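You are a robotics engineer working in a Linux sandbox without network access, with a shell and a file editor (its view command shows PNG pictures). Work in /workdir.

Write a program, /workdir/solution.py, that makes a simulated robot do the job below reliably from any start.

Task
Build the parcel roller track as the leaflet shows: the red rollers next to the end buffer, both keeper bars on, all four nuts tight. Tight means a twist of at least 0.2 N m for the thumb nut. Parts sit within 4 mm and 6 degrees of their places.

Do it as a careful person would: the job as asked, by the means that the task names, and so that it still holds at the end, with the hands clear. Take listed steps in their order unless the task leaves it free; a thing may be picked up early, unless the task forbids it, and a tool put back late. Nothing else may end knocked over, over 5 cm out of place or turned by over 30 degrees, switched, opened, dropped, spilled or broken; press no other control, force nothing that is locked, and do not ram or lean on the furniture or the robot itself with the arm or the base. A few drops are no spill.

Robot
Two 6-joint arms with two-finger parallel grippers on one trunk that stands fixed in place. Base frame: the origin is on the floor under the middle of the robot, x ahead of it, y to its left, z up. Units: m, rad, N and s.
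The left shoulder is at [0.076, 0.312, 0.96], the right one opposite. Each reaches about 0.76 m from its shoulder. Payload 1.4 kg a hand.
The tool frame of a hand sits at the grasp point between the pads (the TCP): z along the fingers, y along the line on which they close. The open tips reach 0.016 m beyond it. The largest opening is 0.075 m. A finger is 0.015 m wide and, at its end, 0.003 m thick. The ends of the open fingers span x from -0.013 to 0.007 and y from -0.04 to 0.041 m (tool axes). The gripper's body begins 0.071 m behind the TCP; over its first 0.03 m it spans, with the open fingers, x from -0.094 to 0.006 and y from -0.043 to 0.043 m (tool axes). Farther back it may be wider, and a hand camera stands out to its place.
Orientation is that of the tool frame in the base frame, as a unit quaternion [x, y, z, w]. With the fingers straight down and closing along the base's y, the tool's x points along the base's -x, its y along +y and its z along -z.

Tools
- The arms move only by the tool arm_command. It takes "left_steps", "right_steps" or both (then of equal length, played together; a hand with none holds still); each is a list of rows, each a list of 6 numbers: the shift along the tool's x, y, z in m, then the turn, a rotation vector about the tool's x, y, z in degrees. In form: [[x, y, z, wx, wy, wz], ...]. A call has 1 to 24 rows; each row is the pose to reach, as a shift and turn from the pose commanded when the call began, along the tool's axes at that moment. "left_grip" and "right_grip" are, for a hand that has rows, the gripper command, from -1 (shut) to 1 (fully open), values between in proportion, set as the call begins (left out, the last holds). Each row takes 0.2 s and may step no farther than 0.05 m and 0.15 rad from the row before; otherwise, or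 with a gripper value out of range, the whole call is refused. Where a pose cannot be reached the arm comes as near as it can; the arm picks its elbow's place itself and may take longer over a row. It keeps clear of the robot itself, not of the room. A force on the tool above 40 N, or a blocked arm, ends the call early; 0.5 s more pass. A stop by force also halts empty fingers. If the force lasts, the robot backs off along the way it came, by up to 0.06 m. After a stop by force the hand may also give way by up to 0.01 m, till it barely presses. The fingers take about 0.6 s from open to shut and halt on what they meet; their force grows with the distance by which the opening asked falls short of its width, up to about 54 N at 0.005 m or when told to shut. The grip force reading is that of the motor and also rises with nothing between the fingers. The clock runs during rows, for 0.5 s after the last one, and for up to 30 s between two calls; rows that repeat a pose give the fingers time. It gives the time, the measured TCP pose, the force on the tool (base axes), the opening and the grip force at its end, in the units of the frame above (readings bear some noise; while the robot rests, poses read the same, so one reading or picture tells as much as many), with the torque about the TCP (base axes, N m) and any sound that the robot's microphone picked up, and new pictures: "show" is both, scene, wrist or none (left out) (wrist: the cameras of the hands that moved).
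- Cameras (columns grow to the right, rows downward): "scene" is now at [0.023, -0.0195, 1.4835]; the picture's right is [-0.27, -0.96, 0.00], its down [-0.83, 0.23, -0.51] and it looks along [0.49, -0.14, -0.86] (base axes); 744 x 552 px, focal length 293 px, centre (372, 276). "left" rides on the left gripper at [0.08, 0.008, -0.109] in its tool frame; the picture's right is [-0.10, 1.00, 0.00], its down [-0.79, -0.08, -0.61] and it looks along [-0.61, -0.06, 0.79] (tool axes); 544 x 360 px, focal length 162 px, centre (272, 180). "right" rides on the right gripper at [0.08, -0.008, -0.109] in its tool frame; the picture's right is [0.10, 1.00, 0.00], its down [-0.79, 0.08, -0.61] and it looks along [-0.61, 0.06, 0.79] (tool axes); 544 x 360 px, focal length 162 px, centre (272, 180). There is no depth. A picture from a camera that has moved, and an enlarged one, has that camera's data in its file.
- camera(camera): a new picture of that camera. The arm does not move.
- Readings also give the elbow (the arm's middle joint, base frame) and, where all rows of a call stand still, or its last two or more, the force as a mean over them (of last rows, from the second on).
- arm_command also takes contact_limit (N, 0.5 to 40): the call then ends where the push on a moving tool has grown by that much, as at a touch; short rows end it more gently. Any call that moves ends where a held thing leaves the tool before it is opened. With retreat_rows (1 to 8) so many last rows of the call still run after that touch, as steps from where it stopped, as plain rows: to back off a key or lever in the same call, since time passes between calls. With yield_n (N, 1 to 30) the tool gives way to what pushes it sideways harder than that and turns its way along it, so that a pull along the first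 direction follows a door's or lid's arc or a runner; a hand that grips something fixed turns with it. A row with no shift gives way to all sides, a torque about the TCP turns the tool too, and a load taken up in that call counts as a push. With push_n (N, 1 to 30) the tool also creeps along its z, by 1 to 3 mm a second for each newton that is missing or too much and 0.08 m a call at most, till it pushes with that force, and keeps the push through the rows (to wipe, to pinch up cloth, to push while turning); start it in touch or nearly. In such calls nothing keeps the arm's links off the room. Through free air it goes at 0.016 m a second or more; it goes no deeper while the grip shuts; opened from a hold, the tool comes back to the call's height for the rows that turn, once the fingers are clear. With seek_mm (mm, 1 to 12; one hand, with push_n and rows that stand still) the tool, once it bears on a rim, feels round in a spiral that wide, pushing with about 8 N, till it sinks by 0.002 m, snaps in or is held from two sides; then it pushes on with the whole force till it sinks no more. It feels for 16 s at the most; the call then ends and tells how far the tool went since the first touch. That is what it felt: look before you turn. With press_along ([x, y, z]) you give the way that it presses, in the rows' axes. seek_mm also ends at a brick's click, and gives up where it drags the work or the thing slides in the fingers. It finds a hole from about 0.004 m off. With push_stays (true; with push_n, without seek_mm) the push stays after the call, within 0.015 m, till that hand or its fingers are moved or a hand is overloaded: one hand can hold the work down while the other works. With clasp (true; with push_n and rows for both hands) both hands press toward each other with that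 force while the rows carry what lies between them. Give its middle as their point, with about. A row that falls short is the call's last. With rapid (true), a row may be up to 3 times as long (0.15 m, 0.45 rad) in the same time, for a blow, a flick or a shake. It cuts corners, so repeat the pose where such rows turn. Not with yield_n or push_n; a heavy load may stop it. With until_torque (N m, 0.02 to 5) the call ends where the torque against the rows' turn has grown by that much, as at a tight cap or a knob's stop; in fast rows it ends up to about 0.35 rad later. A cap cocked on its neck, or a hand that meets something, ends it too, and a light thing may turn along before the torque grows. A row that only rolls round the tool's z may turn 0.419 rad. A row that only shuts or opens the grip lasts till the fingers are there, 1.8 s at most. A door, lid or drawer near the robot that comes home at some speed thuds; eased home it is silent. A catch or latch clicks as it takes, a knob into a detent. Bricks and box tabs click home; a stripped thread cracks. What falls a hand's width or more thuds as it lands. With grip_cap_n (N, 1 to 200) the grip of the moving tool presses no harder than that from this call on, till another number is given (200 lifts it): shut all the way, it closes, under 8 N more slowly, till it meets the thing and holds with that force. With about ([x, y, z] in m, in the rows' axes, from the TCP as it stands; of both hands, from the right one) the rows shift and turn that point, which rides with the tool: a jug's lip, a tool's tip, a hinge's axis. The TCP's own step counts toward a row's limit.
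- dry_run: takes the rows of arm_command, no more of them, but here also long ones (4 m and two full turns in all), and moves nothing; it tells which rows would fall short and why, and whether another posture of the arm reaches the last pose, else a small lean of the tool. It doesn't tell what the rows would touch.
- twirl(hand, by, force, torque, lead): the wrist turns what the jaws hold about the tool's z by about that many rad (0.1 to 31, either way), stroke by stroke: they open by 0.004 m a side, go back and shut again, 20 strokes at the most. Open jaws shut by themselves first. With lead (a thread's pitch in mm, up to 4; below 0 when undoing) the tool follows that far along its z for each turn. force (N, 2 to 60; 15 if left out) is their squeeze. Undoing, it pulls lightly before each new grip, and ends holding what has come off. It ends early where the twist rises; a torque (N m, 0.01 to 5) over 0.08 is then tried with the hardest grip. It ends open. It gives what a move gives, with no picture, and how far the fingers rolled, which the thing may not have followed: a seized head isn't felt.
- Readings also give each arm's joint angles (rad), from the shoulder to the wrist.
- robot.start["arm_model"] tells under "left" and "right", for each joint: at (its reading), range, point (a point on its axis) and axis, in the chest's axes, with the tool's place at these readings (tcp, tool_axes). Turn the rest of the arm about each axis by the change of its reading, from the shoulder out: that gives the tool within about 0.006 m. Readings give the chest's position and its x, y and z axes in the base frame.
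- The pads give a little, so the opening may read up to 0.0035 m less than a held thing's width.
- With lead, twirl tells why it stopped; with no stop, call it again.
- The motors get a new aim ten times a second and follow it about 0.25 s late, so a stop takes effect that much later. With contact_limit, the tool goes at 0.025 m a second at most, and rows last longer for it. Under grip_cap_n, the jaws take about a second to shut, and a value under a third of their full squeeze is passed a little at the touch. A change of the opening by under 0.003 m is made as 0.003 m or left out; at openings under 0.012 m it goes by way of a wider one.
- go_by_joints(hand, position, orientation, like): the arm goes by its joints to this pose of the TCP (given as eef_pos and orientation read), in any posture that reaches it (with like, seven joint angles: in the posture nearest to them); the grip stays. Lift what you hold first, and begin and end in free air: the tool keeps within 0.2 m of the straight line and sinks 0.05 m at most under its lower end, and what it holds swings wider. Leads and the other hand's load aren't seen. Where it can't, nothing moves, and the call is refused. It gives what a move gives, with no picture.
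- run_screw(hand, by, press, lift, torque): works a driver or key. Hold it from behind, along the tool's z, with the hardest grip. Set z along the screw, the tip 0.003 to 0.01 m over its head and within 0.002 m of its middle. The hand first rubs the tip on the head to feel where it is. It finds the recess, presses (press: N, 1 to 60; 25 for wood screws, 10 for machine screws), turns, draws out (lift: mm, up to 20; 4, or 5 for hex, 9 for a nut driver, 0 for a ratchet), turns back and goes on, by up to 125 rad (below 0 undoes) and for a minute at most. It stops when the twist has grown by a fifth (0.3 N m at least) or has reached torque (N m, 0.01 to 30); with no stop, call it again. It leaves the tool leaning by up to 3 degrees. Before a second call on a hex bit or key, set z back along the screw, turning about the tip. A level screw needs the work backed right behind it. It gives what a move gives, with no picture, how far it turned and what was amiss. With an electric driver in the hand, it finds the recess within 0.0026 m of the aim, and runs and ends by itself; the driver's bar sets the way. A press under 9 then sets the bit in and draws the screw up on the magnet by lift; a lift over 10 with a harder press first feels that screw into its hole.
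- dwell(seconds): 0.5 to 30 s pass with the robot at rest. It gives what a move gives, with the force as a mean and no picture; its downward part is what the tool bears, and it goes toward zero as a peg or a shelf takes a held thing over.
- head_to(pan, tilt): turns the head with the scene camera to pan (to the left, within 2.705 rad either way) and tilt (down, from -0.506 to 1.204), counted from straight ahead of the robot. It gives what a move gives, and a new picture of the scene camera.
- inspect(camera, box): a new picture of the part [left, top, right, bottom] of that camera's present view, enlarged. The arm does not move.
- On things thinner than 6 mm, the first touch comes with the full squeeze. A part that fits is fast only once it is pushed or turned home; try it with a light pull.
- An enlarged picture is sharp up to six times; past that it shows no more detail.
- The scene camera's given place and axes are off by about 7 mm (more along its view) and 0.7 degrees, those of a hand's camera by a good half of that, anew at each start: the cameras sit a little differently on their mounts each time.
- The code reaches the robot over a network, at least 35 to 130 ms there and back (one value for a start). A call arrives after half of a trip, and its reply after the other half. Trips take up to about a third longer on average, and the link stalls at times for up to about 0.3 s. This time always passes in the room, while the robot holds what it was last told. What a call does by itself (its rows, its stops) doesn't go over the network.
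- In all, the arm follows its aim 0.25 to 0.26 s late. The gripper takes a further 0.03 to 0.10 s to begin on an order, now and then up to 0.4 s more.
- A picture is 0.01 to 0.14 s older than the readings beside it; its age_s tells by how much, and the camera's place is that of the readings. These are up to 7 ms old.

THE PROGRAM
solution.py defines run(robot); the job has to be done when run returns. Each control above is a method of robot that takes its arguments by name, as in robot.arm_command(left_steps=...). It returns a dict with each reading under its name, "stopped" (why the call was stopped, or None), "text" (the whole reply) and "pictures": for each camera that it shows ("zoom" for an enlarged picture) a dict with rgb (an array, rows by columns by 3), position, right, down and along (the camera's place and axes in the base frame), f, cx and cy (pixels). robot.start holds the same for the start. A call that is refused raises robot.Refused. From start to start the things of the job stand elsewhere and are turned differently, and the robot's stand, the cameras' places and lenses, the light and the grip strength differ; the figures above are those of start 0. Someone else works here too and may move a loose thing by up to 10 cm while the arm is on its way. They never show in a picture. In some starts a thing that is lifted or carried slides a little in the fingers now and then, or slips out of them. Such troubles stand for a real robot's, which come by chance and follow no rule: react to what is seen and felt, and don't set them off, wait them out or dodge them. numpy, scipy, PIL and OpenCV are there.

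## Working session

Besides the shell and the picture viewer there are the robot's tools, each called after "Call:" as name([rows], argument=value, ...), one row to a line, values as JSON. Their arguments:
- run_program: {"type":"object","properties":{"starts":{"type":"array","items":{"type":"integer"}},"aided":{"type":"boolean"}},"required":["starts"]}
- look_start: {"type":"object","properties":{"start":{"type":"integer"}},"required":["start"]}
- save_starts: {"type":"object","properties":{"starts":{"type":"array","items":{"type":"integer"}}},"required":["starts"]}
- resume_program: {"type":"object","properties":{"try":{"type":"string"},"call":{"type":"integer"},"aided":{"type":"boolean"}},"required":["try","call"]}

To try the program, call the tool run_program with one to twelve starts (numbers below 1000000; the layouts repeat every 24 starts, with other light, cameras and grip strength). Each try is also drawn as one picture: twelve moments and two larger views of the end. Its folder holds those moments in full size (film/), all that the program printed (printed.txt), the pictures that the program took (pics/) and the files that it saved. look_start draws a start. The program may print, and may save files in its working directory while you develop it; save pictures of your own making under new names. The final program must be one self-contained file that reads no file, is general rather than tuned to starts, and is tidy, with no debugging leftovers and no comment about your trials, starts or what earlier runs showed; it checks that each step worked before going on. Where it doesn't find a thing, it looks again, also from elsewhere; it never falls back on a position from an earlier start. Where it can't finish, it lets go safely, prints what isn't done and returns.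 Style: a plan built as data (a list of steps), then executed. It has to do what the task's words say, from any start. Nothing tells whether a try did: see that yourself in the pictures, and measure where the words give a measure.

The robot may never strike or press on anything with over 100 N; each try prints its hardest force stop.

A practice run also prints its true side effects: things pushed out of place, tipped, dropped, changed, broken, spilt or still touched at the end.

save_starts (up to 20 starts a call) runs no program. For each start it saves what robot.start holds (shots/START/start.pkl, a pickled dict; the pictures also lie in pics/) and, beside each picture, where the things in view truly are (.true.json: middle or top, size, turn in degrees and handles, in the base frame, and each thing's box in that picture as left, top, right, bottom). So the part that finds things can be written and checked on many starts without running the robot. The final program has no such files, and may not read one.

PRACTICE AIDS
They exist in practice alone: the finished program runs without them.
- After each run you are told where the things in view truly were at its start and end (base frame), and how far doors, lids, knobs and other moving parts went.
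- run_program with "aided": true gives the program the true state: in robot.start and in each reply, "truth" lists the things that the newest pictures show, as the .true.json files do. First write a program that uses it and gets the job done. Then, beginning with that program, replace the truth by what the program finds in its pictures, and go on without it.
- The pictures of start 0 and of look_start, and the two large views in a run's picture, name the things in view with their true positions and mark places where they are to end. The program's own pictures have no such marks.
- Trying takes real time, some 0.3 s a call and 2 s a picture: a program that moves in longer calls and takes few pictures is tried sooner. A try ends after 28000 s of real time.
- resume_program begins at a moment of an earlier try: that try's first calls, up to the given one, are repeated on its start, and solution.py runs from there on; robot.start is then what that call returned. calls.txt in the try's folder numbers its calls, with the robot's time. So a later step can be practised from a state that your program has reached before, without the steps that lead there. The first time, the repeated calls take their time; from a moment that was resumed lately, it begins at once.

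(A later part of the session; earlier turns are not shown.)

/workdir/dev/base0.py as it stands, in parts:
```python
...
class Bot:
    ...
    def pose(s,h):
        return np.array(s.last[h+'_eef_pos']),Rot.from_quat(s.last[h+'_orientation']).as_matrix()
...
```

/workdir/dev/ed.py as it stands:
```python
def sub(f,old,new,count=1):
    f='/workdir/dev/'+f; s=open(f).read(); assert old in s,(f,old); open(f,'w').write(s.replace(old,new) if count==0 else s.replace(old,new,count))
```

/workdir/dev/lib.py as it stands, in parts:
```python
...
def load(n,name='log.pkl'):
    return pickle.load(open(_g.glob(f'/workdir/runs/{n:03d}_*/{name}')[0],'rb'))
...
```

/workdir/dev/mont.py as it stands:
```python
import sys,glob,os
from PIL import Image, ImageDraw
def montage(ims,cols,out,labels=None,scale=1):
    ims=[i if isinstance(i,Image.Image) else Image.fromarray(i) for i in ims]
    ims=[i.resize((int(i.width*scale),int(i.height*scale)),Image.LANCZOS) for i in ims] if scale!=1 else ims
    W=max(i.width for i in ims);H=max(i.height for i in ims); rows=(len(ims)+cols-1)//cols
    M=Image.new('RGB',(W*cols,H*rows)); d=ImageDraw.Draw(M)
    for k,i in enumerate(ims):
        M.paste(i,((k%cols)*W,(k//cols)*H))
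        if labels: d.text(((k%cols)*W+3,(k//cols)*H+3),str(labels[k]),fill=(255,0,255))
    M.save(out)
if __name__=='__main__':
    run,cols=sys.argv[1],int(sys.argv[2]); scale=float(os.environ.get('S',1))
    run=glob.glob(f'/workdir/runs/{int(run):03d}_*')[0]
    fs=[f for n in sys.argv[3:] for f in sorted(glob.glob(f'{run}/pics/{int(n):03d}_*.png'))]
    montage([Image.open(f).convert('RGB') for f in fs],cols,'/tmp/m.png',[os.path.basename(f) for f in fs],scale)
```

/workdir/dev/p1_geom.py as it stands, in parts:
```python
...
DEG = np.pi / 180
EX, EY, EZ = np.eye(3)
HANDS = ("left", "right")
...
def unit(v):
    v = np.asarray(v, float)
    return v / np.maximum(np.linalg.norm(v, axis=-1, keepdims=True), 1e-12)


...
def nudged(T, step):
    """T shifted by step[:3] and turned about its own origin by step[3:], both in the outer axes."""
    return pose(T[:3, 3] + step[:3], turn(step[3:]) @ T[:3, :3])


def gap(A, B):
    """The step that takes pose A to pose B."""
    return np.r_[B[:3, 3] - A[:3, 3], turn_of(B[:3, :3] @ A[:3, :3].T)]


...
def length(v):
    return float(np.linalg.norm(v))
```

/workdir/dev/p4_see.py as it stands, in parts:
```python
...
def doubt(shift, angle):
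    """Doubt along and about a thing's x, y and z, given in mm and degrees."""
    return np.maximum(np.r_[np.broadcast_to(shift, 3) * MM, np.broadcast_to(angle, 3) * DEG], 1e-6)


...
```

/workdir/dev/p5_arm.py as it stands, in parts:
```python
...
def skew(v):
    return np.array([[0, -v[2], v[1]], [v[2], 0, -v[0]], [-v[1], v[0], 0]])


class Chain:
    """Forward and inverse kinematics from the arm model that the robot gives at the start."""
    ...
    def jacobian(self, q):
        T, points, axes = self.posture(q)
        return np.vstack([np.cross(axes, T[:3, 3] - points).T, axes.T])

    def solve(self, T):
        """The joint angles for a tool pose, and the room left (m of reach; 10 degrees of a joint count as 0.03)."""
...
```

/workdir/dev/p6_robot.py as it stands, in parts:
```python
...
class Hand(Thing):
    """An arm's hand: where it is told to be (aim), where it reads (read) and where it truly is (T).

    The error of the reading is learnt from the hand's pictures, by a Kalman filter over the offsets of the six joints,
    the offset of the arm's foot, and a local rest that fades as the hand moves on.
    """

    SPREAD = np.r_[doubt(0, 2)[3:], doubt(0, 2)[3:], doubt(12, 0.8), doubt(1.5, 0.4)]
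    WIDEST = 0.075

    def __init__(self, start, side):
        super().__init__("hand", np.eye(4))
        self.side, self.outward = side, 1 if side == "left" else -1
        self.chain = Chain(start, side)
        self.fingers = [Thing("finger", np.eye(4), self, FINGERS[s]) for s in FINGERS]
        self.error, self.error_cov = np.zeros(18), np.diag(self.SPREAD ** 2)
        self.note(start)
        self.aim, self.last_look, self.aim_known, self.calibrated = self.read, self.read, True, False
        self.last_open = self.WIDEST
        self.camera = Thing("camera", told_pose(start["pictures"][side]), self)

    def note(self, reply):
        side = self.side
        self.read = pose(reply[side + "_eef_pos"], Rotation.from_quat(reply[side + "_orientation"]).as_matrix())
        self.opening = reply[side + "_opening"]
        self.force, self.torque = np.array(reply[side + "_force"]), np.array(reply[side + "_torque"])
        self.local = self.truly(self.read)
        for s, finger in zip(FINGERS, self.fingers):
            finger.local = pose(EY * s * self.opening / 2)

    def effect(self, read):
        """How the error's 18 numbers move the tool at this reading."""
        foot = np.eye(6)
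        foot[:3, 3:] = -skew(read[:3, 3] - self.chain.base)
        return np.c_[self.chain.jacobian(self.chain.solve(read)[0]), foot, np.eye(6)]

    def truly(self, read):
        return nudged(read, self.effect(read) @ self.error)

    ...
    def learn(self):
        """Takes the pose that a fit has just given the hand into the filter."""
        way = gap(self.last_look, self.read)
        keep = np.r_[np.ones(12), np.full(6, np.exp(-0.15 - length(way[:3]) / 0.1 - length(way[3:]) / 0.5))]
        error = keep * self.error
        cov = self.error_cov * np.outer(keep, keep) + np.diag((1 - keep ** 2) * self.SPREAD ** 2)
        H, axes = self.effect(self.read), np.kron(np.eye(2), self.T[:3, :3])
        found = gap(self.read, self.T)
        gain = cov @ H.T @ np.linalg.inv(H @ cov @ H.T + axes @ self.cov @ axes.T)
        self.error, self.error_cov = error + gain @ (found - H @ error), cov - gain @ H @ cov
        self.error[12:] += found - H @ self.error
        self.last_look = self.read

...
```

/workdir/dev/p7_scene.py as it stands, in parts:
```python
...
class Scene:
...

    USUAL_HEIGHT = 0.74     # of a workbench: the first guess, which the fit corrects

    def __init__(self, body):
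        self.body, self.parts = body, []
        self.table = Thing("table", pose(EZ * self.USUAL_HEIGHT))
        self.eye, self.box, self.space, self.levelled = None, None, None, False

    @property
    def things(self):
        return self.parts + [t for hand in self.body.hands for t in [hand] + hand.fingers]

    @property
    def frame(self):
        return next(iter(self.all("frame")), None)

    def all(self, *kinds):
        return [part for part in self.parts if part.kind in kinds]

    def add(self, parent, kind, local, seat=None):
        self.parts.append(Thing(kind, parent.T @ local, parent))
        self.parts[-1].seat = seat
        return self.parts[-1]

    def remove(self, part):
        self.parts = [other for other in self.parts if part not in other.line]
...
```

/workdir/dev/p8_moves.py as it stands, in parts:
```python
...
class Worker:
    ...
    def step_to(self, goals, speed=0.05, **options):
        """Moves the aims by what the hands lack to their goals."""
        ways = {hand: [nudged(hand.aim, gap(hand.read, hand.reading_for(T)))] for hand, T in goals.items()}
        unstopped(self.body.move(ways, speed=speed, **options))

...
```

```bash
cd /workdir/dev; export OMP_NUM_THREADS=1 OPENBLAS_NUM_THREADS=1; cat > t_lash.py <<'E'
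from lib import *
import glob,re,sys
data=[]
for d in sorted(sum([glob.glob(f'../runs/{int(r):03d}_*') for r in (24,27,32,34)],[])):
    L=pickle.load(open(d+'/log.pkl','rb')); log=L['log']
    looks=[]
    for l in open(d+'/trace.txt'):
        if ' look ' in l:
            for side,v in re.findall(r' ([lr])\[([^\]]*)\]',l): looks.append((int(l.split()[0]),'left' if side=='l' else 'right',np.array(v.split(),float),l))
    for side in HANDS:
        ch=Chain(L['start'],side); qs=[]; Ts=[]; r0=L['start']
        for c in log:
            r=c['reply'] if side+'_eef_pos' in c['reply'] else r0; r0=r
            T=pose(r[side+'_eef_pos'],Rotation.from_quat(r[side+'_orientation']).as_matrix()); Ts.append(T); qs.append(ch.solve(T)[0])
        qs=np.array(qs); mine=[x for x in looks if x[1]==side]
        for a,b in zip(mine,mine[1:]):
            i,k=a[0]-1,b[0]-1
            data.append(dict(d=d[8:],side=side,i=i,k=k,qs=qs,inn=b[2],way=gap(Ts[i],Ts[k]),J=ch.jacobian(qs[k]),far=max(length(gap(Ts[i],T)[:3]) for T in Ts[i:k+1]),rows=[len(c['args'].get(side+'_steps',[])) for c in log[i+1:k+1]],line=b[3],prev=a[3],zoom=(log[i]['name']=='inspect',log[k]['name']=='inspect')))
pickle.dump(data,open('/tmp/lash.pkl','wb')); print(len(data))
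E
python3 t_lash.py
cat > t_lash2.py <<'E'
from lib import *
data=pickle.load(open('/tmp/lash.pkl','rb'))
sel=[x for x in data if all(x['zoom']) and x['far']<0.03 and length(x['way'][3:])<3*DEG and x['k']-x['i']<9]
print(len(sel))
def play(q,b):
    th=q[0].copy(); out=[]
    for v in q: th=np.clip(th,v-b,v+b); out.append(th-v)
    return np.array(out)
def res(b,items):
    r=[]
    for x in items:
        p=play(x['qs'][max(0,x['i']-12):x['k']+1],b); n=x['k']-x['i']
        r.append(x['inn']-(x['J']@(p[-1]-p[-1-n]))*np.r_[[1000]*3,[1/DEG]*3])
    return np.array(r)
for j in range(6):
    for b in (0,0.05,0.1,0.15,0.2,0.3):
        B=np.zeros(6); B[j]=b*DEG; r=res(B,sel); print(j+1,b,np.sqrt((r**2).mean(0)))
E
python3 t_lash2.py
```

```text
3427
224
1 0 [0.6294 1.0447 0.7594 0.1175 0.1548 0.1484]
1 0.05 [0.5118 0.6565 0.7594 0.1175 0.1548 0.112 ]
1 0.1 [0.4482 0.4973 0.7594 0.1175 0.1548 0.1045]
1 0.15 [0.4457 0.6519 0.7594 0.1175 0.1548 0.1212]
1 0.2 [0.4953 0.8973 0.7594 0.1175 0.1548 0.1477]
1 0.3 [0.6411 1.3781 0.7594 0.1175 0.1548 0.2046]
2 0 [0.6294 1.0447 0.7594 0.1175 0.1548 0.1484]
2 0.05 [0.6304 1.0426 0.7618 0.1157 0.1491 0.1484]
2 0.1 [0.6549 1.042  1.0788 0.1178 0.1675 0.1484]
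2 0.15 [0.6898 1.0436 1.4696 0.1226 0.2001 0.1484]
2 0.2 [0.7304 1.0489 1.8582 0.1312 0.2374 0.1484]
2 0.3 [0.8314 1.0634 2.6196 0.1533 0.3179 0.1484]
3 0 [0.6294 1.0447 0.7594 0.1175 0.1548 0.1484]
3 0.05 [0.7106 1.0462 0.877  0.1223 0.1711 0.1484]
3 0.1 [0.8634 1.0596 1.0576 0.1305 0.2034 0.1484]
3 0.15 [1.0636 1.0845 1.2818 0.1422 0.2466 0.1484]
3 0.2 [1.2871 1.1201 1.5243 0.1563 0.2949 0.1484]
3 0.3 [1.7542 1.2169 2.0246 0.1884 0.394  0.1484]
4 0 [0.6294 1.0447 0.7594 0.1175 0.1548 0.1484]
4 0.05 [0.623  1.0541 0.7569 0.1181 0.1552 0.1484]
4 0.1 [0.6613 1.0689 0.7546 0.1216 0.1667 0.1484]
4 0.15 [0.743  1.0894 0.7529 0.1271 0.1883 0.1484]
4 0.2 [0.8614 1.1145 0.7501 0.1349 0.2164 0.1484]
4 0.3 [1.1688 1.1761 0.7453 0.1552 0.2884 0.1484]
5 0 [0.6294 1.0447 0.7594 0.1175 0.1548 0.1484]
5 0.05 [0.6528 1.1128 0.7605 0.1134 0.1553 0.1513]
5 0.1 [0.682  1.1999 0.7631 0.139  0.1575 0.1551]
5 0.15 [0.7154 1.285  0.7674 0.1727 0.163  0.1585]
5 0.2 [0.7483 1.3638 0.7701 0.206  0.1689 0.1614]
5 0.3 [0.8057 1.4902 0.7748 0.2644 0.1852 0.1656]
6 0 [0.6294 1.0447 0.7594 0.1175 0.1548 0.1484]
6 0.05 [0.6397 1.0335 0.7592 0.1167 0.158  0.17  ]
6 0.1 [0.655  1.0222 0.7593 0.1177 0.1645 0.2071]
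6 0.15 [0.6754 1.0115 0.7595 0.1201 0.1734 0.2461]
6 0.2 [0.6945 1.0026 0.7594 0.1234 0.1821 0.285 ]
6 0.3 [0.7274 0.995  0.7594 0.1287 0.196  0.3514]
```

```bash
cd /workdir/dev; export OMP_NUM_THREADS=1 OPENBLAS_NUM_THREADS=1; cat > t_lash3.py <<'E'
exec(open('t_lash2.py').read().split('for j in')[0])
import collections
sel2=[x for x in data if x['far']<0.04 and length(x['way'][3:])<4*DEG and x['k']-x['i']<9 and max(x['rows'])<20]
print(len(sel2))
by=collections.defaultdict(list)
for x in sel2: by[x['d'],x['side']].append(x)
bs=np.arange(0,0.3,0.01)
for key,v in by.items():
    e=[(res(np.r_[b,0,0,0,0,0]*DEG,v)[:,:2]**2).sum(1).mean()**.5 for b in bs]
    print(*key,len(v),'b %.2f  rms %.2f > %.2f'%(bs[np.argmin(e)],e[0],min(e)),end='\n' if key[1]=='right' else '    ')
E
python3 t_lash3.py
```

```text
224
1003
024_start24 left 14 b 0.05  rms 1.13 > 1.02    024_start24 right 18 b 0.01  rms 0.71 > 0.70
024_start25 left 14 b 0.09  rms 1.19 > 0.78    024_start25 right 16 b 0.08  rms 1.06 > 0.85
024_start26 left 14 b 0.05  rms 1.14 > 0.99    024_start26 right 18 b 0.07  rms 1.16 > 0.87
024_start27 left 7 b 0.01  rms 0.81 > 0.80    024_start27 right 11 b 0.02  rms 0.75 > 0.72
024_start28 left 14 b 0.04  rms 1.04 > 0.95    024_start28 right 18 b 0.04  rms 1.05 > 0.92
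024_start29 left 10 b 0.03  rms 0.97 > 0.77    024_start29 right 19 b 0.08  rms 1.07 > 0.74
024_start30 left 15 b 0.02  rms 0.66 > 0.60    024_start30 right 17 b 0.00  rms 0.71 > 0.71
024_start31 left 16 b 0.03  rms 1.16 > 1.01    024_start31 right 18 b 0.05  rms 0.73 > 0.57
024_start32 left 11 b 0.03  rms 0.95 > 0.85    024_start32 right 17 b 0.04  rms 0.86 > 0.75
024_start33 left 12 b 0.03  rms 1.01 > 0.86    024_start33 right 29 b 0.06  rms 0.85 > 0.67
024_start34 left 16 b 0.04  rms 0.78 > 0.65    024_start34 right 25 b 0.05  rms 0.92 > 0.71
024_start35 left 25 b 0.07  rms 1.16 > 0.81    024_start35 right 22 b 0.04  rms 0.93 > 0.76
027_start48 left 24 b 0.10  rms 1.17 > 0.82    027_start48 right 18 b 0.03  rms 1.08 > 1.01
027_start49 left 26 b 0.07  rms 1.26 > 0.89    027_start49 right 18 b 0.07  rms 0.95 > 0.72
027_start50 left 14 b 0.05  rms 1.31 > 1.20    027_start50 right 17 b 0.02  rms 1.01 > 0.97
027_start51 left 6 b 0.06  rms 1.06 > 0.52    027_start51 right 8 b 0.03  rms 0.97 > 0.93
027_start52 left 16 b 0.03  rms 0.83 > 0.70    027_start52 right 22 b 0.04  rms 0.97 > 0.83
027_start53 left 25 b 0.10  rms 1.34 > 0.76    027_start53 right 19 b 0.02  rms 0.80 > 0.77
027_start54 left 14 b 0.04  rms 0.86 > 0.82    027_start54 right 18 b 0.03  rms 0.88 > 0.82
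027_start55 left 20 b 0.09  rms 1.78 > 1.22    027_start55 right 14 b 0.08  rms 1.05 > 0.73
027_start56 left 12 b 0.08  rms 0.89 > 0.61    027_start56 right 16 b 0.01  rms 0.72 > 0.71
027_start57 left 10 b 0.08  rms 1.45 > 1.14    027_start57 right 21 b 0.04  rms 0.79 > 0.65
027_start58 left 12 b 0.06  rms 0.93 > 0.79    027_start58 right 17 b 0.05  rms 1.15 > 0.90
027_start59 left 12 b 0.01  rms 0.61 > 0.60    027_start59 right 16 b 0.03  rms 0.98 > 0.90
032_start48 left 3 b 0.06  rms 0.80 > 0.37    032_start48 right 6 b 0.04  rms 0.68 > 0.67
032_start49 left 3 b 0.08  rms 0.90 > 0.29    032_start49 right 6 b 0.05  rms 1.08 > 0.81
032_start50 left 1 b 0.00  rms 1.61 > 1.61    032_start50 right 5 b 0.07  rms 1.06 > 0.65
032_start52 left 3 b 0.04  rms 0.69 > 0.36    032_start52 right 5 b 0.03  rms 0.55 > 0.43
032_start53 left 1 b 0.08  rms 1.12 > 0.09    032_start53 right 1 b 0.00  rms 0.14 > 0.14
032_start54 left 1 b 0.01  rms 0.14 > 0.07    032_start54 right 2 b 0.01  rms 0.41 > 0.39
034_start75 left 11 b 0.04  rms 0.76 > 0.66    034_start75 right 17 b 0.05  rms 0.79 > 0.60
034_start79 left 21 b 0.08  rms 1.47 > 1.19    034_start79 right 17 b 0.08  rms 0.85 > 0.42
034_start80 left 19 b 0.08  rms 1.13 > 0.75    034_start80 right 13 b 0.05  rms 0.81 > 0.78
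034_start81 left 16 b 0.07  rms 1.11 > 0.74    034_start81 right 14 b 0.08  rms 0.99 > 0.75
034_start82 left 12 b 0.06  rms 0.99 > 0.61    034_start82 right 12 b 0.04  rms 1.07 > 0.89
034_start83 left 12 b 0.11  rms 1.15 > 0.44    034_start83 right 11 b 0.06  rms 1.05 > 0.94
```

```bash
cd /workdir/dev; export OMP_NUM_THREADS=1 OPENBLAS_NUM_THREADS=1; ls ../runs/*/looks.pkl; cat x1.py e18.py; cat ed.py
```

```text
../runs/023_start1/looks.pkl
../runs/023_start11/looks.pkl
../runs/023_start3/looks.pkl
../runs/023_start5/looks.pkl
../runs/024_start28/looks.pkl
../runs/024_start33/looks.pkl
../runs/027_start48/looks.pkl
../runs/027_start49/looks.pkl
../runs/027_start50/looks.pkl
../runs/027_start51/looks.pkl
../runs/027_start52/looks.pkl
../runs/027_start53/looks.pkl
../runs/027_start54/looks.pkl
../runs/027_start55/looks.pkl
../runs/027_start56/looks.pkl
../runs/027_start57/looks.pkl
../runs/027_start58/looks.pkl
../runs/027_start59/looks.pkl
# ---- practice of the recovery: lets a part go on the way
_play=Body.play; _rng=[None]; _carries={}; _armed=[False]
def rng():
    if _rng[0] is None: _rng[0]=np.random.default_rng(SEED+int(abs(_ROBOT[0].start['left_eef_pos'][0])*1e5)+int(_ROBOT[0].start['pictures']['scene']['f']*100))
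    return _rng[0]
_travel=Worker.travel
def travel(s,goals,**k):
    part=s.held(next(iter(goals)))
    if part:
        kind='roller' if part.kind in ROLLERS else part.kind
        if kind in DROPS:
            if kind not in _carries: _carries[kind]=[0,set(rng().choice(DROPS[kind][1],DROPS[kind][0],replace=False))]
            _armed[0]=_carries[kind][0] in _carries[kind][1]; _carries[kind][0]+=1
            if _armed[0]: s.park([h for h in s.hands if h not in goals]) if _armed.__setitem__(0,False) is None else 0; _armed[0]=True
    return _travel(s,goals,**k)
Worker.travel=travel
def play(s,rows,opening=None,**k):
    if not _armed[0]: return _play(s,rows,opening,**k)
    _armed[0]=False; n=len(next(iter(rows.values()))); i=int(rng().integers(0,max(1,n-3)))
    if i: _play(s,{h:r[:i] for h,r in rows.items()})
    h=list(rows)[int(rng().integers(len(rows)))]; T_('DROP',h.side,h.p)
    if len(rows)==1: _play(s,{h:rows[h][i:i+3]},h.last_open)
    else: _play(s,{h:[h.aim]*3},h.last_open)
    _play(s,{h:[h.aim]},0)
    return 'stopped: let go for practice'
Body.play=play
SEED=1; DROPS={'roller':(3,12),'bar':(1,3),'nut':(1,3)}; LAST='thumb nut 3 on and tight'
def sub(f,old,new,count=1):
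    f='/workdir/dev/'+f; s=open(f).read(); assert old in s,(f,old); open(f,'w').write(s.replace(old,new) if count==0 else s.replace(old,new,count))
```

```bash
cd /workdir/dev; export OMP_NUM_THREADS=1 OPENBLAS_NUM_THREADS=1; cat > e_tmp.py <<'E'
from ed import sub
f='p6_robot.py'
sub(f,'''    the offset of the arm's foot, and a local rest that fades as the hand moves on.
    """

    SPREAD = np.r_[doubt(0, 2)[3:], doubt(0, 2)[3:], doubt(12, 0.8), doubt(1.5, 0.4)]
''','''    the offset of the arm's foot, the play of the first joint (which no weight takes up), and a local rest that fades
    as the hand moves on.
    """

    SPREAD = np.r_[np.full(6, 2 * DEG), doubt(12, 0.8), 0.04 * DEG, doubt(1.5, 0.4)]
    USUAL = np.r_[np.zeros(12), 0.07 * DEG, np.zeros(6)]
''')
sub(f,'''        self.error, self.error_cov = np.zeros(18), np.diag(self.SPREAD ** 2)
''','''        self.error, self.error_cov = self.USUAL, np.diag(self.SPREAD ** 2)
        self.swing, self.lag = 0.0, 0.0     # the first joint's reading, and where the arm stands in its play (-1 to 1)
''')
sub(f,'''        self.local = self.truly(self.read)
        for s, finger''','''        swing = self.chain.solve(self.read)[0][0]
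        self.swing, self.lag = swing, np.clip(self.lag - (swing - self.swing) / self.play, -1, 1)
        self.local = self.truly(self.read)
        for s, finger''')
sub(f,'''    def effect(self, read):
        """How the error's 18 numbers move the tool at this reading."""
        foot = np.eye(6)
        foot[:3, 3:] = -skew(read[:3, 3] - self.chain.base)
        return np.c_[self.chain.jacobian(self.chain.solve(read)[0]), foot, np.eye(6)]
''','''    @property
    def play(self):
        return max(self.error[12], 0.01 * DEG)

    def effect(self, read):
        """How the error's numbers move the tool at this reading."""
        joints, foot = self.chain.jacobian(self.chain.solve(read)[0]), np.eye(6)
        foot[:3, 3:] = -skew(read[:3, 3] - self.chain.base)
        return np.c_[joints, foot, joints[:, 0] * self.lag, np.eye(6)]
''')
sub(f,"keep = np.r_[np.ones(12),","keep = np.r_[np.ones(13),")
sub(f,"self.error[12:] += found","self.error[13:] += found")
E
python3 e_tmp.py
cat > t_kal.py <<'E'
from lib import *
import sys
def run_(s,usual,spread,run=27):
    Hand.USUAL=np.r_[np.zeros(12),usual*DEG,np.zeros(6)]; Hand.SPREAD[12]=spread*DEG+1e-9
    d=f'../runs/{run:03d}_start{s}'; L=pickle.load(open(d+'/log.pkl','rb')); looks={o['end']:o for o in pickle.load(open(d+'/looks.pkl','rb')) if o['kind']=='look'}
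    hands=[Hand(L['start'],side) for side in HANDS]; out=[]; last={}
    for n,c in enumerate(L['log'],1):
        if 'left_eef_pos' in c['reply']:
            for h in hands: h.note(c['reply'])
        if n in looks:
            o=looks[n]
            for i in o['hands']:
                h=hands[i]; v=o['after']['hands'][i][0]; g=gap(h.T,v['local'])
                t=unit(np.cross(EZ,h.p-h.chain.base)); z=o['zoom'] is not None
                near=length(gap(h.last_look,h.read)[:3])<0.03 and n-last.get(i,(0,0))[0]<9
                out.append((g[:3]@t*1000,g[:3]@np.cross(t,EZ)*1000,g[2]*1000,near and z and last[i][1],near,z)); last[i]=n,z
                h.local,h.cov=v['local'],v['cov']; h.learn()
    return np.array(out),[h.error[12]/DEG for h in hands],[np.sqrt(h.error_cov[12,12])/DEG for h in hands]
for usual,spread in ((0,0),(0.07,0),(0.07,0.04)):
    R=[run_(s,usual,spread) for s in range(48,60)]; A=np.vstack([r[0] for r in R])
    print(usual,spread,*['%s %d %s'%(n,m.sum(),np.sqrt((np.clip(A[m,:3],-4,4)**2).mean(0))) for n,m in (('zz',A[:,3]>0),('near',(A[:,4]>0)&(A[:,3]==0)),('far',A[:,4]==0))])
print(np.array([r[1]+r[2] for r in R]).T)
E
python3 t_kal.py
```

```text
0 0 zz 118 [1.2114 0.431  0.6043] near 456 [0.8296 0.5579 0.8905] far 725 [1.3331 1.23   1.1207]
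0.07 0 zz 118 [0.6474 0.4272 0.6041] near 456 [0.8403 0.5581 0.8897] far 725 [1.2028 1.2159 1.113 ]
0.07 0.04 zz 118 [0.6689 0.4276 0.6041] near 456 [0.8176 0.5575 0.8897] far 725 [1.1972 1.2182 1.1136]
[[0.0643 0.0655 0.0525 0.0646 0.0543 0.0688 0.0645 0.0869 0.0689 0.0645 0.0547 0.071 ]
 [0.064  0.069  0.0405 0.0639 0.0651 0.059  0.0634 0.0597 0.0515 0.0614 0.0641 0.0449]
 [0.0225 0.0202 0.0212 0.0263 0.0216 0.0204 0.0244 0.0214 0.0269 0.0222 0.0247 0.0239]
 [0.0215 0.0224 0.0216 0.0287 0.0206 0.0217 0.0228 0.0224 0.0237 0.0209 0.0211 0.0201]]
```

```bash
cd /workdir/dev; export OMP_NUM_THREADS=1 OPENBLAS_NUM_THREADS=1; cat > t_lash4.py <<'E'
exec(open('t_lash2.py').read().split('for j in')[0])
import collections
by=collections.defaultdict(list)
for x in sel:
    p=play(x['qs'][max(0,x['i']-12):x['k']+1],np.r_[0.1*DEG,0,0,0,0,0])[:,0]/(0.1*DEG); n=x['k']-x['i']; ds=p[-1]-p[-1-n]
    t=x['J'][:3,0]; a=x['inn'][:3]@t/1000/(t@t)/DEG
    two=' l[' in x['line'] and ' r[' in x['line']
    if abs(ds)>1.2: by[x['d'],x['side']].append('%.2f%s'%(a/ds,'b'*two))
for k,v in by.items(): print(*k,*v)
E
python3 t_lash4.py
```

```text
224
024_start24 left 0.13 0.05
024_start24 right 0.06 0.04
024_start25 left 0.13 0.14 0.07 0.11
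024_start26 left 0.12
024_start28 left 0.12
024_start28 right 0.05
024_start29 right 0.11 0.11
024_start30 left 0.05
024_start31 left 0.06 0.09 0.05
024_start31 right 0.07 0.06
024_start32 right 0.00
024_start33 right 0.12 0.09 0.11
024_start34 left 0.04
024_start34 right 0.11 0.08
024_start35 left 0.13 0.12 0.08 0.12
024_start35 right 0.07
027_start48 left 0.03 0.14 0.12 0.13 0.12
027_start48 right 0.13b -0.02 0.09
027_start49 left 0.08b 0.09 0.05 0.13 0.11 0.12
027_start49 right 0.11
027_start50 left 0.14 0.12
027_start50 right 0.02
027_start52 left 0.04 0.08
027_start52 right 0.09 0.12 0.14 0.12
027_start53 left 0.10 0.11 0.12 0.12 0.12 0.10 0.07
027_start53 right 0.13b -0.04
027_start54 left 0.09 0.07
027_start55 left 0.11 0.12 0.15 0.13 0.11
027_start55 right 0.07 0.10
027_start57 left 0.12b 0.11b
027_start57 right 0.07b 0.11
027_start58 left 0.10
027_start58 right 0.06
034_start75 left 0.10
034_start75 right 0.03 0.09
034_start79 left -0.00b 0.04b 0.03b 0.09 0.10 0.12 0.10
034_start79 right 0.07b
034_start80 left 0.04b 0.08 0.11
034_start80 right 0.02b
034_start81 left 0.07b 0.11
034_start81 right 0.05b
034_start82 left 0.05 0.09
034_start83 left 0.09 0.11
034_start83 right 0.11b
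```

```bash
cd /workdir/dev; export OMP_NUM_THREADS=1 OPENBLAS_NUM_THREADS=1; cat > t_kal2.py <<'E'
exec(open('t_kal.py').read().split('for usual,spread in')[0])
_note=Hand.note; P={}
def note(s,reply):
    sw=s.swing; r0=getattr(s,'read',None); _note(s,reply)
    if r0 is not None and (abs(s.swing-sw)>P['thr']*DEG): s.lag*=P['g']; s.local=s.truly(s.read)
Hand.note=note
for b,thr,g in ((0.08,1,1),(0.1,1,1),(0.115,1,1),(0.115,1,0.5),(0.115,1,0),(0.115,3,0.5),(0.115,0.5,0.5),(0.115,3,0.25)):
    P.update(thr=thr,g=g)
    R=[run_(s,b,0) for s in range(48,60)]; A=np.vstack([r[0] for r in R])
    print(b,thr,g,*['%s %d %.3f'%(n,m.sum(),np.sqrt((np.clip(A[m,0],-4,4)**2).mean(0))) for n,m in (('zz',A[:,3]>0),('near z',(A[:,4]>0)&(A[:,3]==0)&(A[:,5]>0)),('near',(A[:,4]>0)&(A[:,5]==0)),('far',A[:,4]==0))])
E
python3 t_kal2.py
```

```text
0.08 1 1 zz 118 0.608 near z 141 0.640 near 315 0.982 far 725 1.208
0.1 1 1 zz 118 0.555 near z 141 0.700 near 315 1.113 far 725 1.230
0.115 1 1 zz 118 0.568 near z 141 0.763 near 315 1.219 far 725 1.260
0.115 1 0.5 zz 118 0.575 near z 141 0.617 near 315 0.940 far 725 1.224
0.115 1 0 zz 118 0.619 near z 141 0.674 near 315 0.795 far 725 1.333
0.115 3 0.5 zz 118 0.586 near z 141 0.661 near 315 0.952 far 725 1.236
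0.115 0.5 0.5 zz 118 0.568 near z 141 0.606 near 315 0.955 far 725 1.226
0.115 3 0.25 zz 118 0.602 near z 141 0.676 near 315 0.862 far 725 1.277
```

```bash
cd /workdir/dev; export OMP_NUM_THREADS=1 OPENBLAS_NUM_THREADS=1; cat > e_tmp.py <<'E'
from ed import sub
f='p6_robot.py'
sub(f,'''    the offset of the arm's foot, the play of the first joint (which no weight takes up), and a local rest that fades
    as the hand moves on.
    """

    SPREAD = np.r_[np.full(6, 2 * DEG), doubt(12, 0.8), 0.04 * DEG, doubt(1.5, 0.4)]
    USUAL = np.r_[np.zeros(12), 0.07 * DEG, np.zeros(6)]
''','''    the offset of the arm's foot, and a local rest that fades as the hand moves on.
    """

    SPREAD = np.r_[np.full(6, 2 * DEG), doubt(12, 0.8), doubt(1.5, 0.4)]
    BACKLASH = 0.11 * DEG       # to either side, of the first joint, where no weight takes it up
''')
sub(f,'''        self.error, self.error_cov = self.USUAL, np.diag(self.SPREAD ** 2)
        self.swing, self.lag = 0.0, 0.0     # the first joint's reading, and where the arm stands in its play (-1 to 1)
''','''        self.error, self.error_cov = np.zeros(18), np.diag(self.SPREAD ** 2)
        self.swing, self.lag = 0.0, 0.0     # the first joint's reading, and how far the arm trails it in the backlash
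''')
sub(f,'''        swing = self.chain.solve(self.read)[0][0]
        self.swing, self.lag = swing, np.clip(self.lag - (swing - self.swing) / self.play, -1, 1)
''','''        swung = self.swing_to(self.read)
        most = self.BACKLASH / (2 if abs(swung) > DEG else 1)       # after a long swing the arm coasts on a little
        self.swing, self.lag = self.swing + swung, np.clip(self.lag + swung, -most, most)
''')
sub(f,'''    @property
    def play(self):
        return max(self.error[12], 0.01 * DEG)

    def effect(self, read):
        """How the error's numbers move the tool at this reading."""
        joints, foot = self.chain.jacobian(self.chain.solve(read)[0]), np.eye(6)
        foot[:3, 3:] = -skew(read[:3, 3] - self.chain.base)
        return np.c_[joints, foot, joints[:, 0] * self.lag, np.eye(6)]

    def truly(self, read):
        return nudged(read, self.effect(read) @ self.error)

    def reading_for(self, T, rounds=3):
        read = T
        for _ in range(rounds):
            read = nudged(T, -self.effect(read) @ self.error)
        return read
''','''    def swing_to(self, read):
        return self.chain.solve(read)[0][0] - self.swing

    def effect(self, read):
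        """How the error's 18 numbers move the tool at this reading."""
        foot = np.eye(6)
        foot[:3, 3:] = -skew(read[:3, 3] - self.chain.base)
        return np.c_[self.chain.jacobian(self.chain.solve(read)[0]), foot, np.eye(6)]

    def offset(self, read):
        H = self.effect(read)
        return H @ self.error - H[:, 0] * self.lag

    def truly(self, read):
        return nudged(read, self.offset(read))

    def reading_for(self, T, rounds=3):
        read = T
        for _ in range(rounds):
            read = nudged(T, -self.offset(read))
        return read

    def lack(self, T):
        """The step of the reading that truly brings the hand to T, through the backlash if need be."""
        goal = self.reading_for(T)
        swing = self.swing_to(goal)
        idle = np.copysign(self.BACKLASH, swing) - self.lag if abs(swing) > self.BACKLASH / 3 else 0
        return gap(self.read, goal) + self.effect(goal)[:, 0] * idle
''')
sub(f,"keep = np.r_[np.ones(13),","keep = np.r_[np.ones(12),")
sub(f,"self.error[13:] += found","self.error[12:] += found")
sub(f,"found = gap(self.read, self.T)\n","found = gap(self.read, self.T) + H[:, 0] * self.lag\n")
f='p8_moves.py'
sub(f,"[nudged(hand.aim, gap(hand.read, hand.reading_for(T)))]","[nudged(hand.aim, hand.lack(T))]")
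E
python3 e_tmp.py; grep -n "reading_for" p*.py; sed -n 1,200p sim.py
```

```text
p6_robot.py:71:    def reading_for(self, T, rounds=3):
p6_robot.py:79:        goal = self.reading_for(T)
p6_robot.py:85:        return self.chain.solve(self.reading_for(T, 1))[1]
p8_moves.py:65:        unstopped(self.body.move({hand: [hand.reading_for(T) for T in way] for hand, way in ways.items()}, **options))
p8_moves.py:70:            path = hand.path(*(hand.reading_for(self.aloft(hand, end)) for end in (hand.T, T)))
p8_moves.py:195:            steps = {hand: gap(hand.read, hand.reading_for(T)) for hand, T in goals.items()}
p9_job.py:443:            return [hand.reading_for(nut_grasp(nut.p + rise * EZ, yaw, lean)) for yaw in yaws]
"""Kinematic dry run of the whole plan on known and on random layouts: reach and collisions along all rows."""
from lib import *
import sys,os,time,io,contextlib
W=pickle.load(open('worlds.pkl','rb')); START=loads(7,0)['start']
def layout(n):
    if n<12: return [(k,T) for k,T in W[n][1]]
    r=np.random.default_rng(n); U=r.uniform
    fx=U(0.52,0.55) if r.random()<0.85 else U(0.55,0.59); f=np.array([fx,U(-0.2,0.02)]); out=[('frame',flat_pose([*f,0.74],-np.pi/2))]
    def place(kind,x,y,yaw,z):
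        for _ in range(500):
            T=flat_pose([*(f+[U(*x)*MM,U(*y)*MM]),0.74+z],U(*yaw)*DEG); P=apply(T,SHAPES[kind].points)
            if all(SHAPES[k].distance(apply(inv(O),P)*(1,1,0)+(0,0,0.005*(k in('frame','rack')))).min()>0.015 for k,O in out): break
        out.append((kind,T)); return T
    racks=[place('rack',(-45,105),(325,390),(-123,-60),0),place('rack',(-45,105),(-390,-325),(-123,-60),0)]
    place('bar',(-145,-115),(-10,60),(86,94),0.008); place('bar',(-195,-165),(-10,80),(85,95),0.008)
    place('buffer',(110,180),(-265,-10),(-45,45),0.025)
    for y in ((220,280),(290,365),(-280,-220),(-365,-290)): place('nut',(-200,-85),y,(0,0),0.009)
    for T,kinds in zip(racks,('ssrs','srss')):
        for seat,k in zip(RACK_SEATS,kinds): out.append(({'s':'steel','r':'red'}[k],T@seat))
    return out
class Fake:
    class Refused(Exception): pass
    def __init__(s): s.start=START; s.r=dict(START,stopped=None,text=''); s.notes={}; s.calls=0; s.time=0
    def flag(s,k,v): s.notes[s.step,k]=min(v,s.notes.get((s.step,k),1))
    def arm_command(s,**a):
        j=s.job; s.calls+=1; r=s.r=dict(s.r)
        hands=[h for h in j.hands if h.side+'_steps' in a]; base={h:h.aim for h in hands}; n=len(a[hands[0].side+'_steps']); s.time+=0.2*n+0.5
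        prev=dict(base); o0={h:h.opening for h in hands}
        for h in hands:
            if h.side+'_grip' in a:
                o=(a[h.side+'_grip']+1)/2*0.075
                if o==0:
                    p=min((p for p in j.scene.parts if p.kind not in('frame','rack')),key=lambda p:p.shape.distance(apply(inv(p.T),[apply(h.T,(0,0,0.008))]))[0])
                    o={'bar':0.0158,'nut':0.026,'buffer':0.0205}.get(p.kind,0.028)
                r[h.side+'_opening']=o
        for i in range(n):
            for h in hands:
                row=np.array(a[h.side+'_steps'][i]); T=base[h]@pose(row[:3],turn(row[3:]*DEG)); g=gap(prev[h],T); prev[h]=T
                if length(g[:3])>0.05 or length(g[3:])>0.15 and length((T[:3,:3].T@g[3:])[:2])>1e-3: s.flag('row too long',-1)
                room=h.chain.solve(T)[1]; read=T; T=h.truly(T)
                if room<0.002: s.flag(h.side+' reach',room)
                held=j.held(h); o=r[h.side+'_opening']; o=o+(o0[h]-o)*max(0,1-(i+1)/3)
                if n>1:
                    skin=apply(T,hand_skin(o)); load=apply(T@inv(held.grips[h]),held.shape.edges(np.array([0.3,0.3,1]))[0][::2]) if held else None
                    for p in j.scene.parts:
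                        if p.grips or length(p.p-T[:3,3])>0.45: continue
                        for what,P in (('hand',skin),('load',load)):
                            if P is None: continue
                            P=apply(inv(p.T),P); P=P[np.all((P>p.shape.low-0.002)&(P<p.shape.high+0.002),1)]
                            d=p.shape.distance(P).min(initial=1)
                            if d<(0.0003 if what=='hand' else 0.002 if length(g[:2])>0.006 and abs(g[2])<0.5*length(g[:2]) else -1): s.flag(f'{h.side} {what if what=="hand" else held.kind} hits {p.kind}',d)
                    if skin[:,2].min()<0.7405: s.flag('table',skin[:,2].min()-0.74)
                r[h.side+'_eef_pos']=read[:3,3]; r[h.side+'_orientation']=Rotation.from_matrix(read[:3,:3]).as_quat()
        return r
class Dry(Job):
    def see(s,hands,*parts,zoom_on=None):
        for h in hands: h.calibrated=True
        for p in s.scene.parts:
            if p.grips: p.follow()
    def find_parts(s): s.park(s.hands)
    def screw_down(s,hand,nut,seat,lean,begin,end):
        nut.local=seat; s.settle({hand:nut_grasp(nut.p,begin,lean)},doubt(1,1))
        s.move({hand:[nut_grasp(nut.p,y,lean) for y in np.linspace(begin,end,13)]}); s.log.append('%s%d/%.0f'%(hand.side[0],lean,(begin-end)/DEG))
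    def take(s,part,grasps,opening,*a,**k):
        if part.kind in('bar','buffer'): s.log.append(part.kind+' '+','.join('%.0f:%.0f'%tuple(Rotation.from_matrix((part.T@G)[:3,:3]@DOWN).as_euler('ZXY')[1:]/DEG) for G in grasps.values()))
        elif part.kind=='nut': s.log.append('n')
        elif part.kind in ROLLERS: s.rollers+=1
        return super().take(part,grasps,opening,*a,**k)
    def pull_frame(s):
        s.log.append('pull %.0f'%(1e3*s.pull_needed())); super().pull_frame()
def world(n,cls=Dry):
    r=Fake(); j=r.job=cls(r); sc=j.scene; j.log=[]; j.rollers=0; r.step=''
    f=layout(n)[0][1]; sc.space=np.minimum(SPOTS[...,0]-(f[0,3]-0.235),0.6-abs(SPOTS[...,1]-f[1,3]))
    for k,T in layout(n):
        if k not in ROLLERS: sc.parts.append(Thing(k,flat_pose([*T[:2,3],0.74+{'bar':0.008,'nut':0.009,'buffer':0.025}.get(k,0)],yaw_of(T)),sc.table))
    for k,T in layout(n):
        if k in ROLLERS:
            rack=min(sc.all('rack'),key=lambda q:length(q.p-T[:3,3])); seat=min(RACK_SEATS,key=lambda q:length((rack.T@q-T)[:3,3])); sc.add(rack,k,seat,seat)
    rng=np.random.default_rng(1000+n)
    if ERR:
        for h in j.hands:
            h.error=rng.normal(size=18)*Hand.SPREAD*np.r_[[0.8]*6,[0.4]*6,[0]*6]; h.note(r.r)
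    return r,j
ERR=int(os.environ.get('ERR',0)); MOVE=int(os.environ.get('MOVE',0))
def shove(j,rng):
    sc=j.scene; nuts=j.loose_nuts()
    if not nuts: return
    nut=nuts[rng.integers(len(nuts))]; old=nut.local; sc.parts.remove(nut)
    for _ in range(100):
        a=rng.uniform(0,6.283); T=shifted(old,rng.uniform(0.04,0.1)*np.array([np.cos(a),np.sin(a),0]))
        if sc.room_at(apply(sc.table.T,[T[:3,3]]))[0]>0.025: nut.local=T; break
    sc.parts.append(nut); j.log.append('shove(%.2f,%.2f)'%tuple(nut.p[:2]))
def go(n):
    r,j=world(n); t=time.time(); fail=''
    for name,step,*a in PLAN:
        r.step=name
        if MOVE and name==('thumb nut 1 on and tight','clear the table before the frame')[n%3==0]: shove(j,np.random.default_rng(n))
        try: getattr(j,step.__name__)(*a)
        except Trouble as e: fail=f'FAIL {name}: {e}'; break
    print(n,'%.3f %.3f'%tuple(layout(n)[0][1][:2,3]),'rollers',j.rollers,' '.join(j.log),'| %.0fs'%(time.time()-t),fail)
    for (st,k),v in r.notes.items():
        if not (st.startswith('draw') and k.split()[-1] in('frame','steel','red') or 'keeper' in st and 'hand hits frame' in k and v>-0.0006): print('      ',st,':',k,'%.1f'%(v*1e3))
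if __name__=='__main__':
    for n in eval(sys.argv[1]): go(n)
def upto(n,last):
    r,j=world(n)
    for name,step,*a in PLAN:
        r.step=name
        if MOVE and name==('thumb nut 1 on and tight','clear the table before the frame')[n%3==0]: shove(j,np.random.default_rng(n))
        if name.startswith(last): return r,j
        getattr(j,step.__name__)(*a)
def tell(j): print('  ',' '.join('%s(%.3f %.3f %.0f)'%(p.kind,*p.p[:2],yaw_of(p.T)/DEG) for p in j.scene.parts if p.parent is j.scene.table))
```

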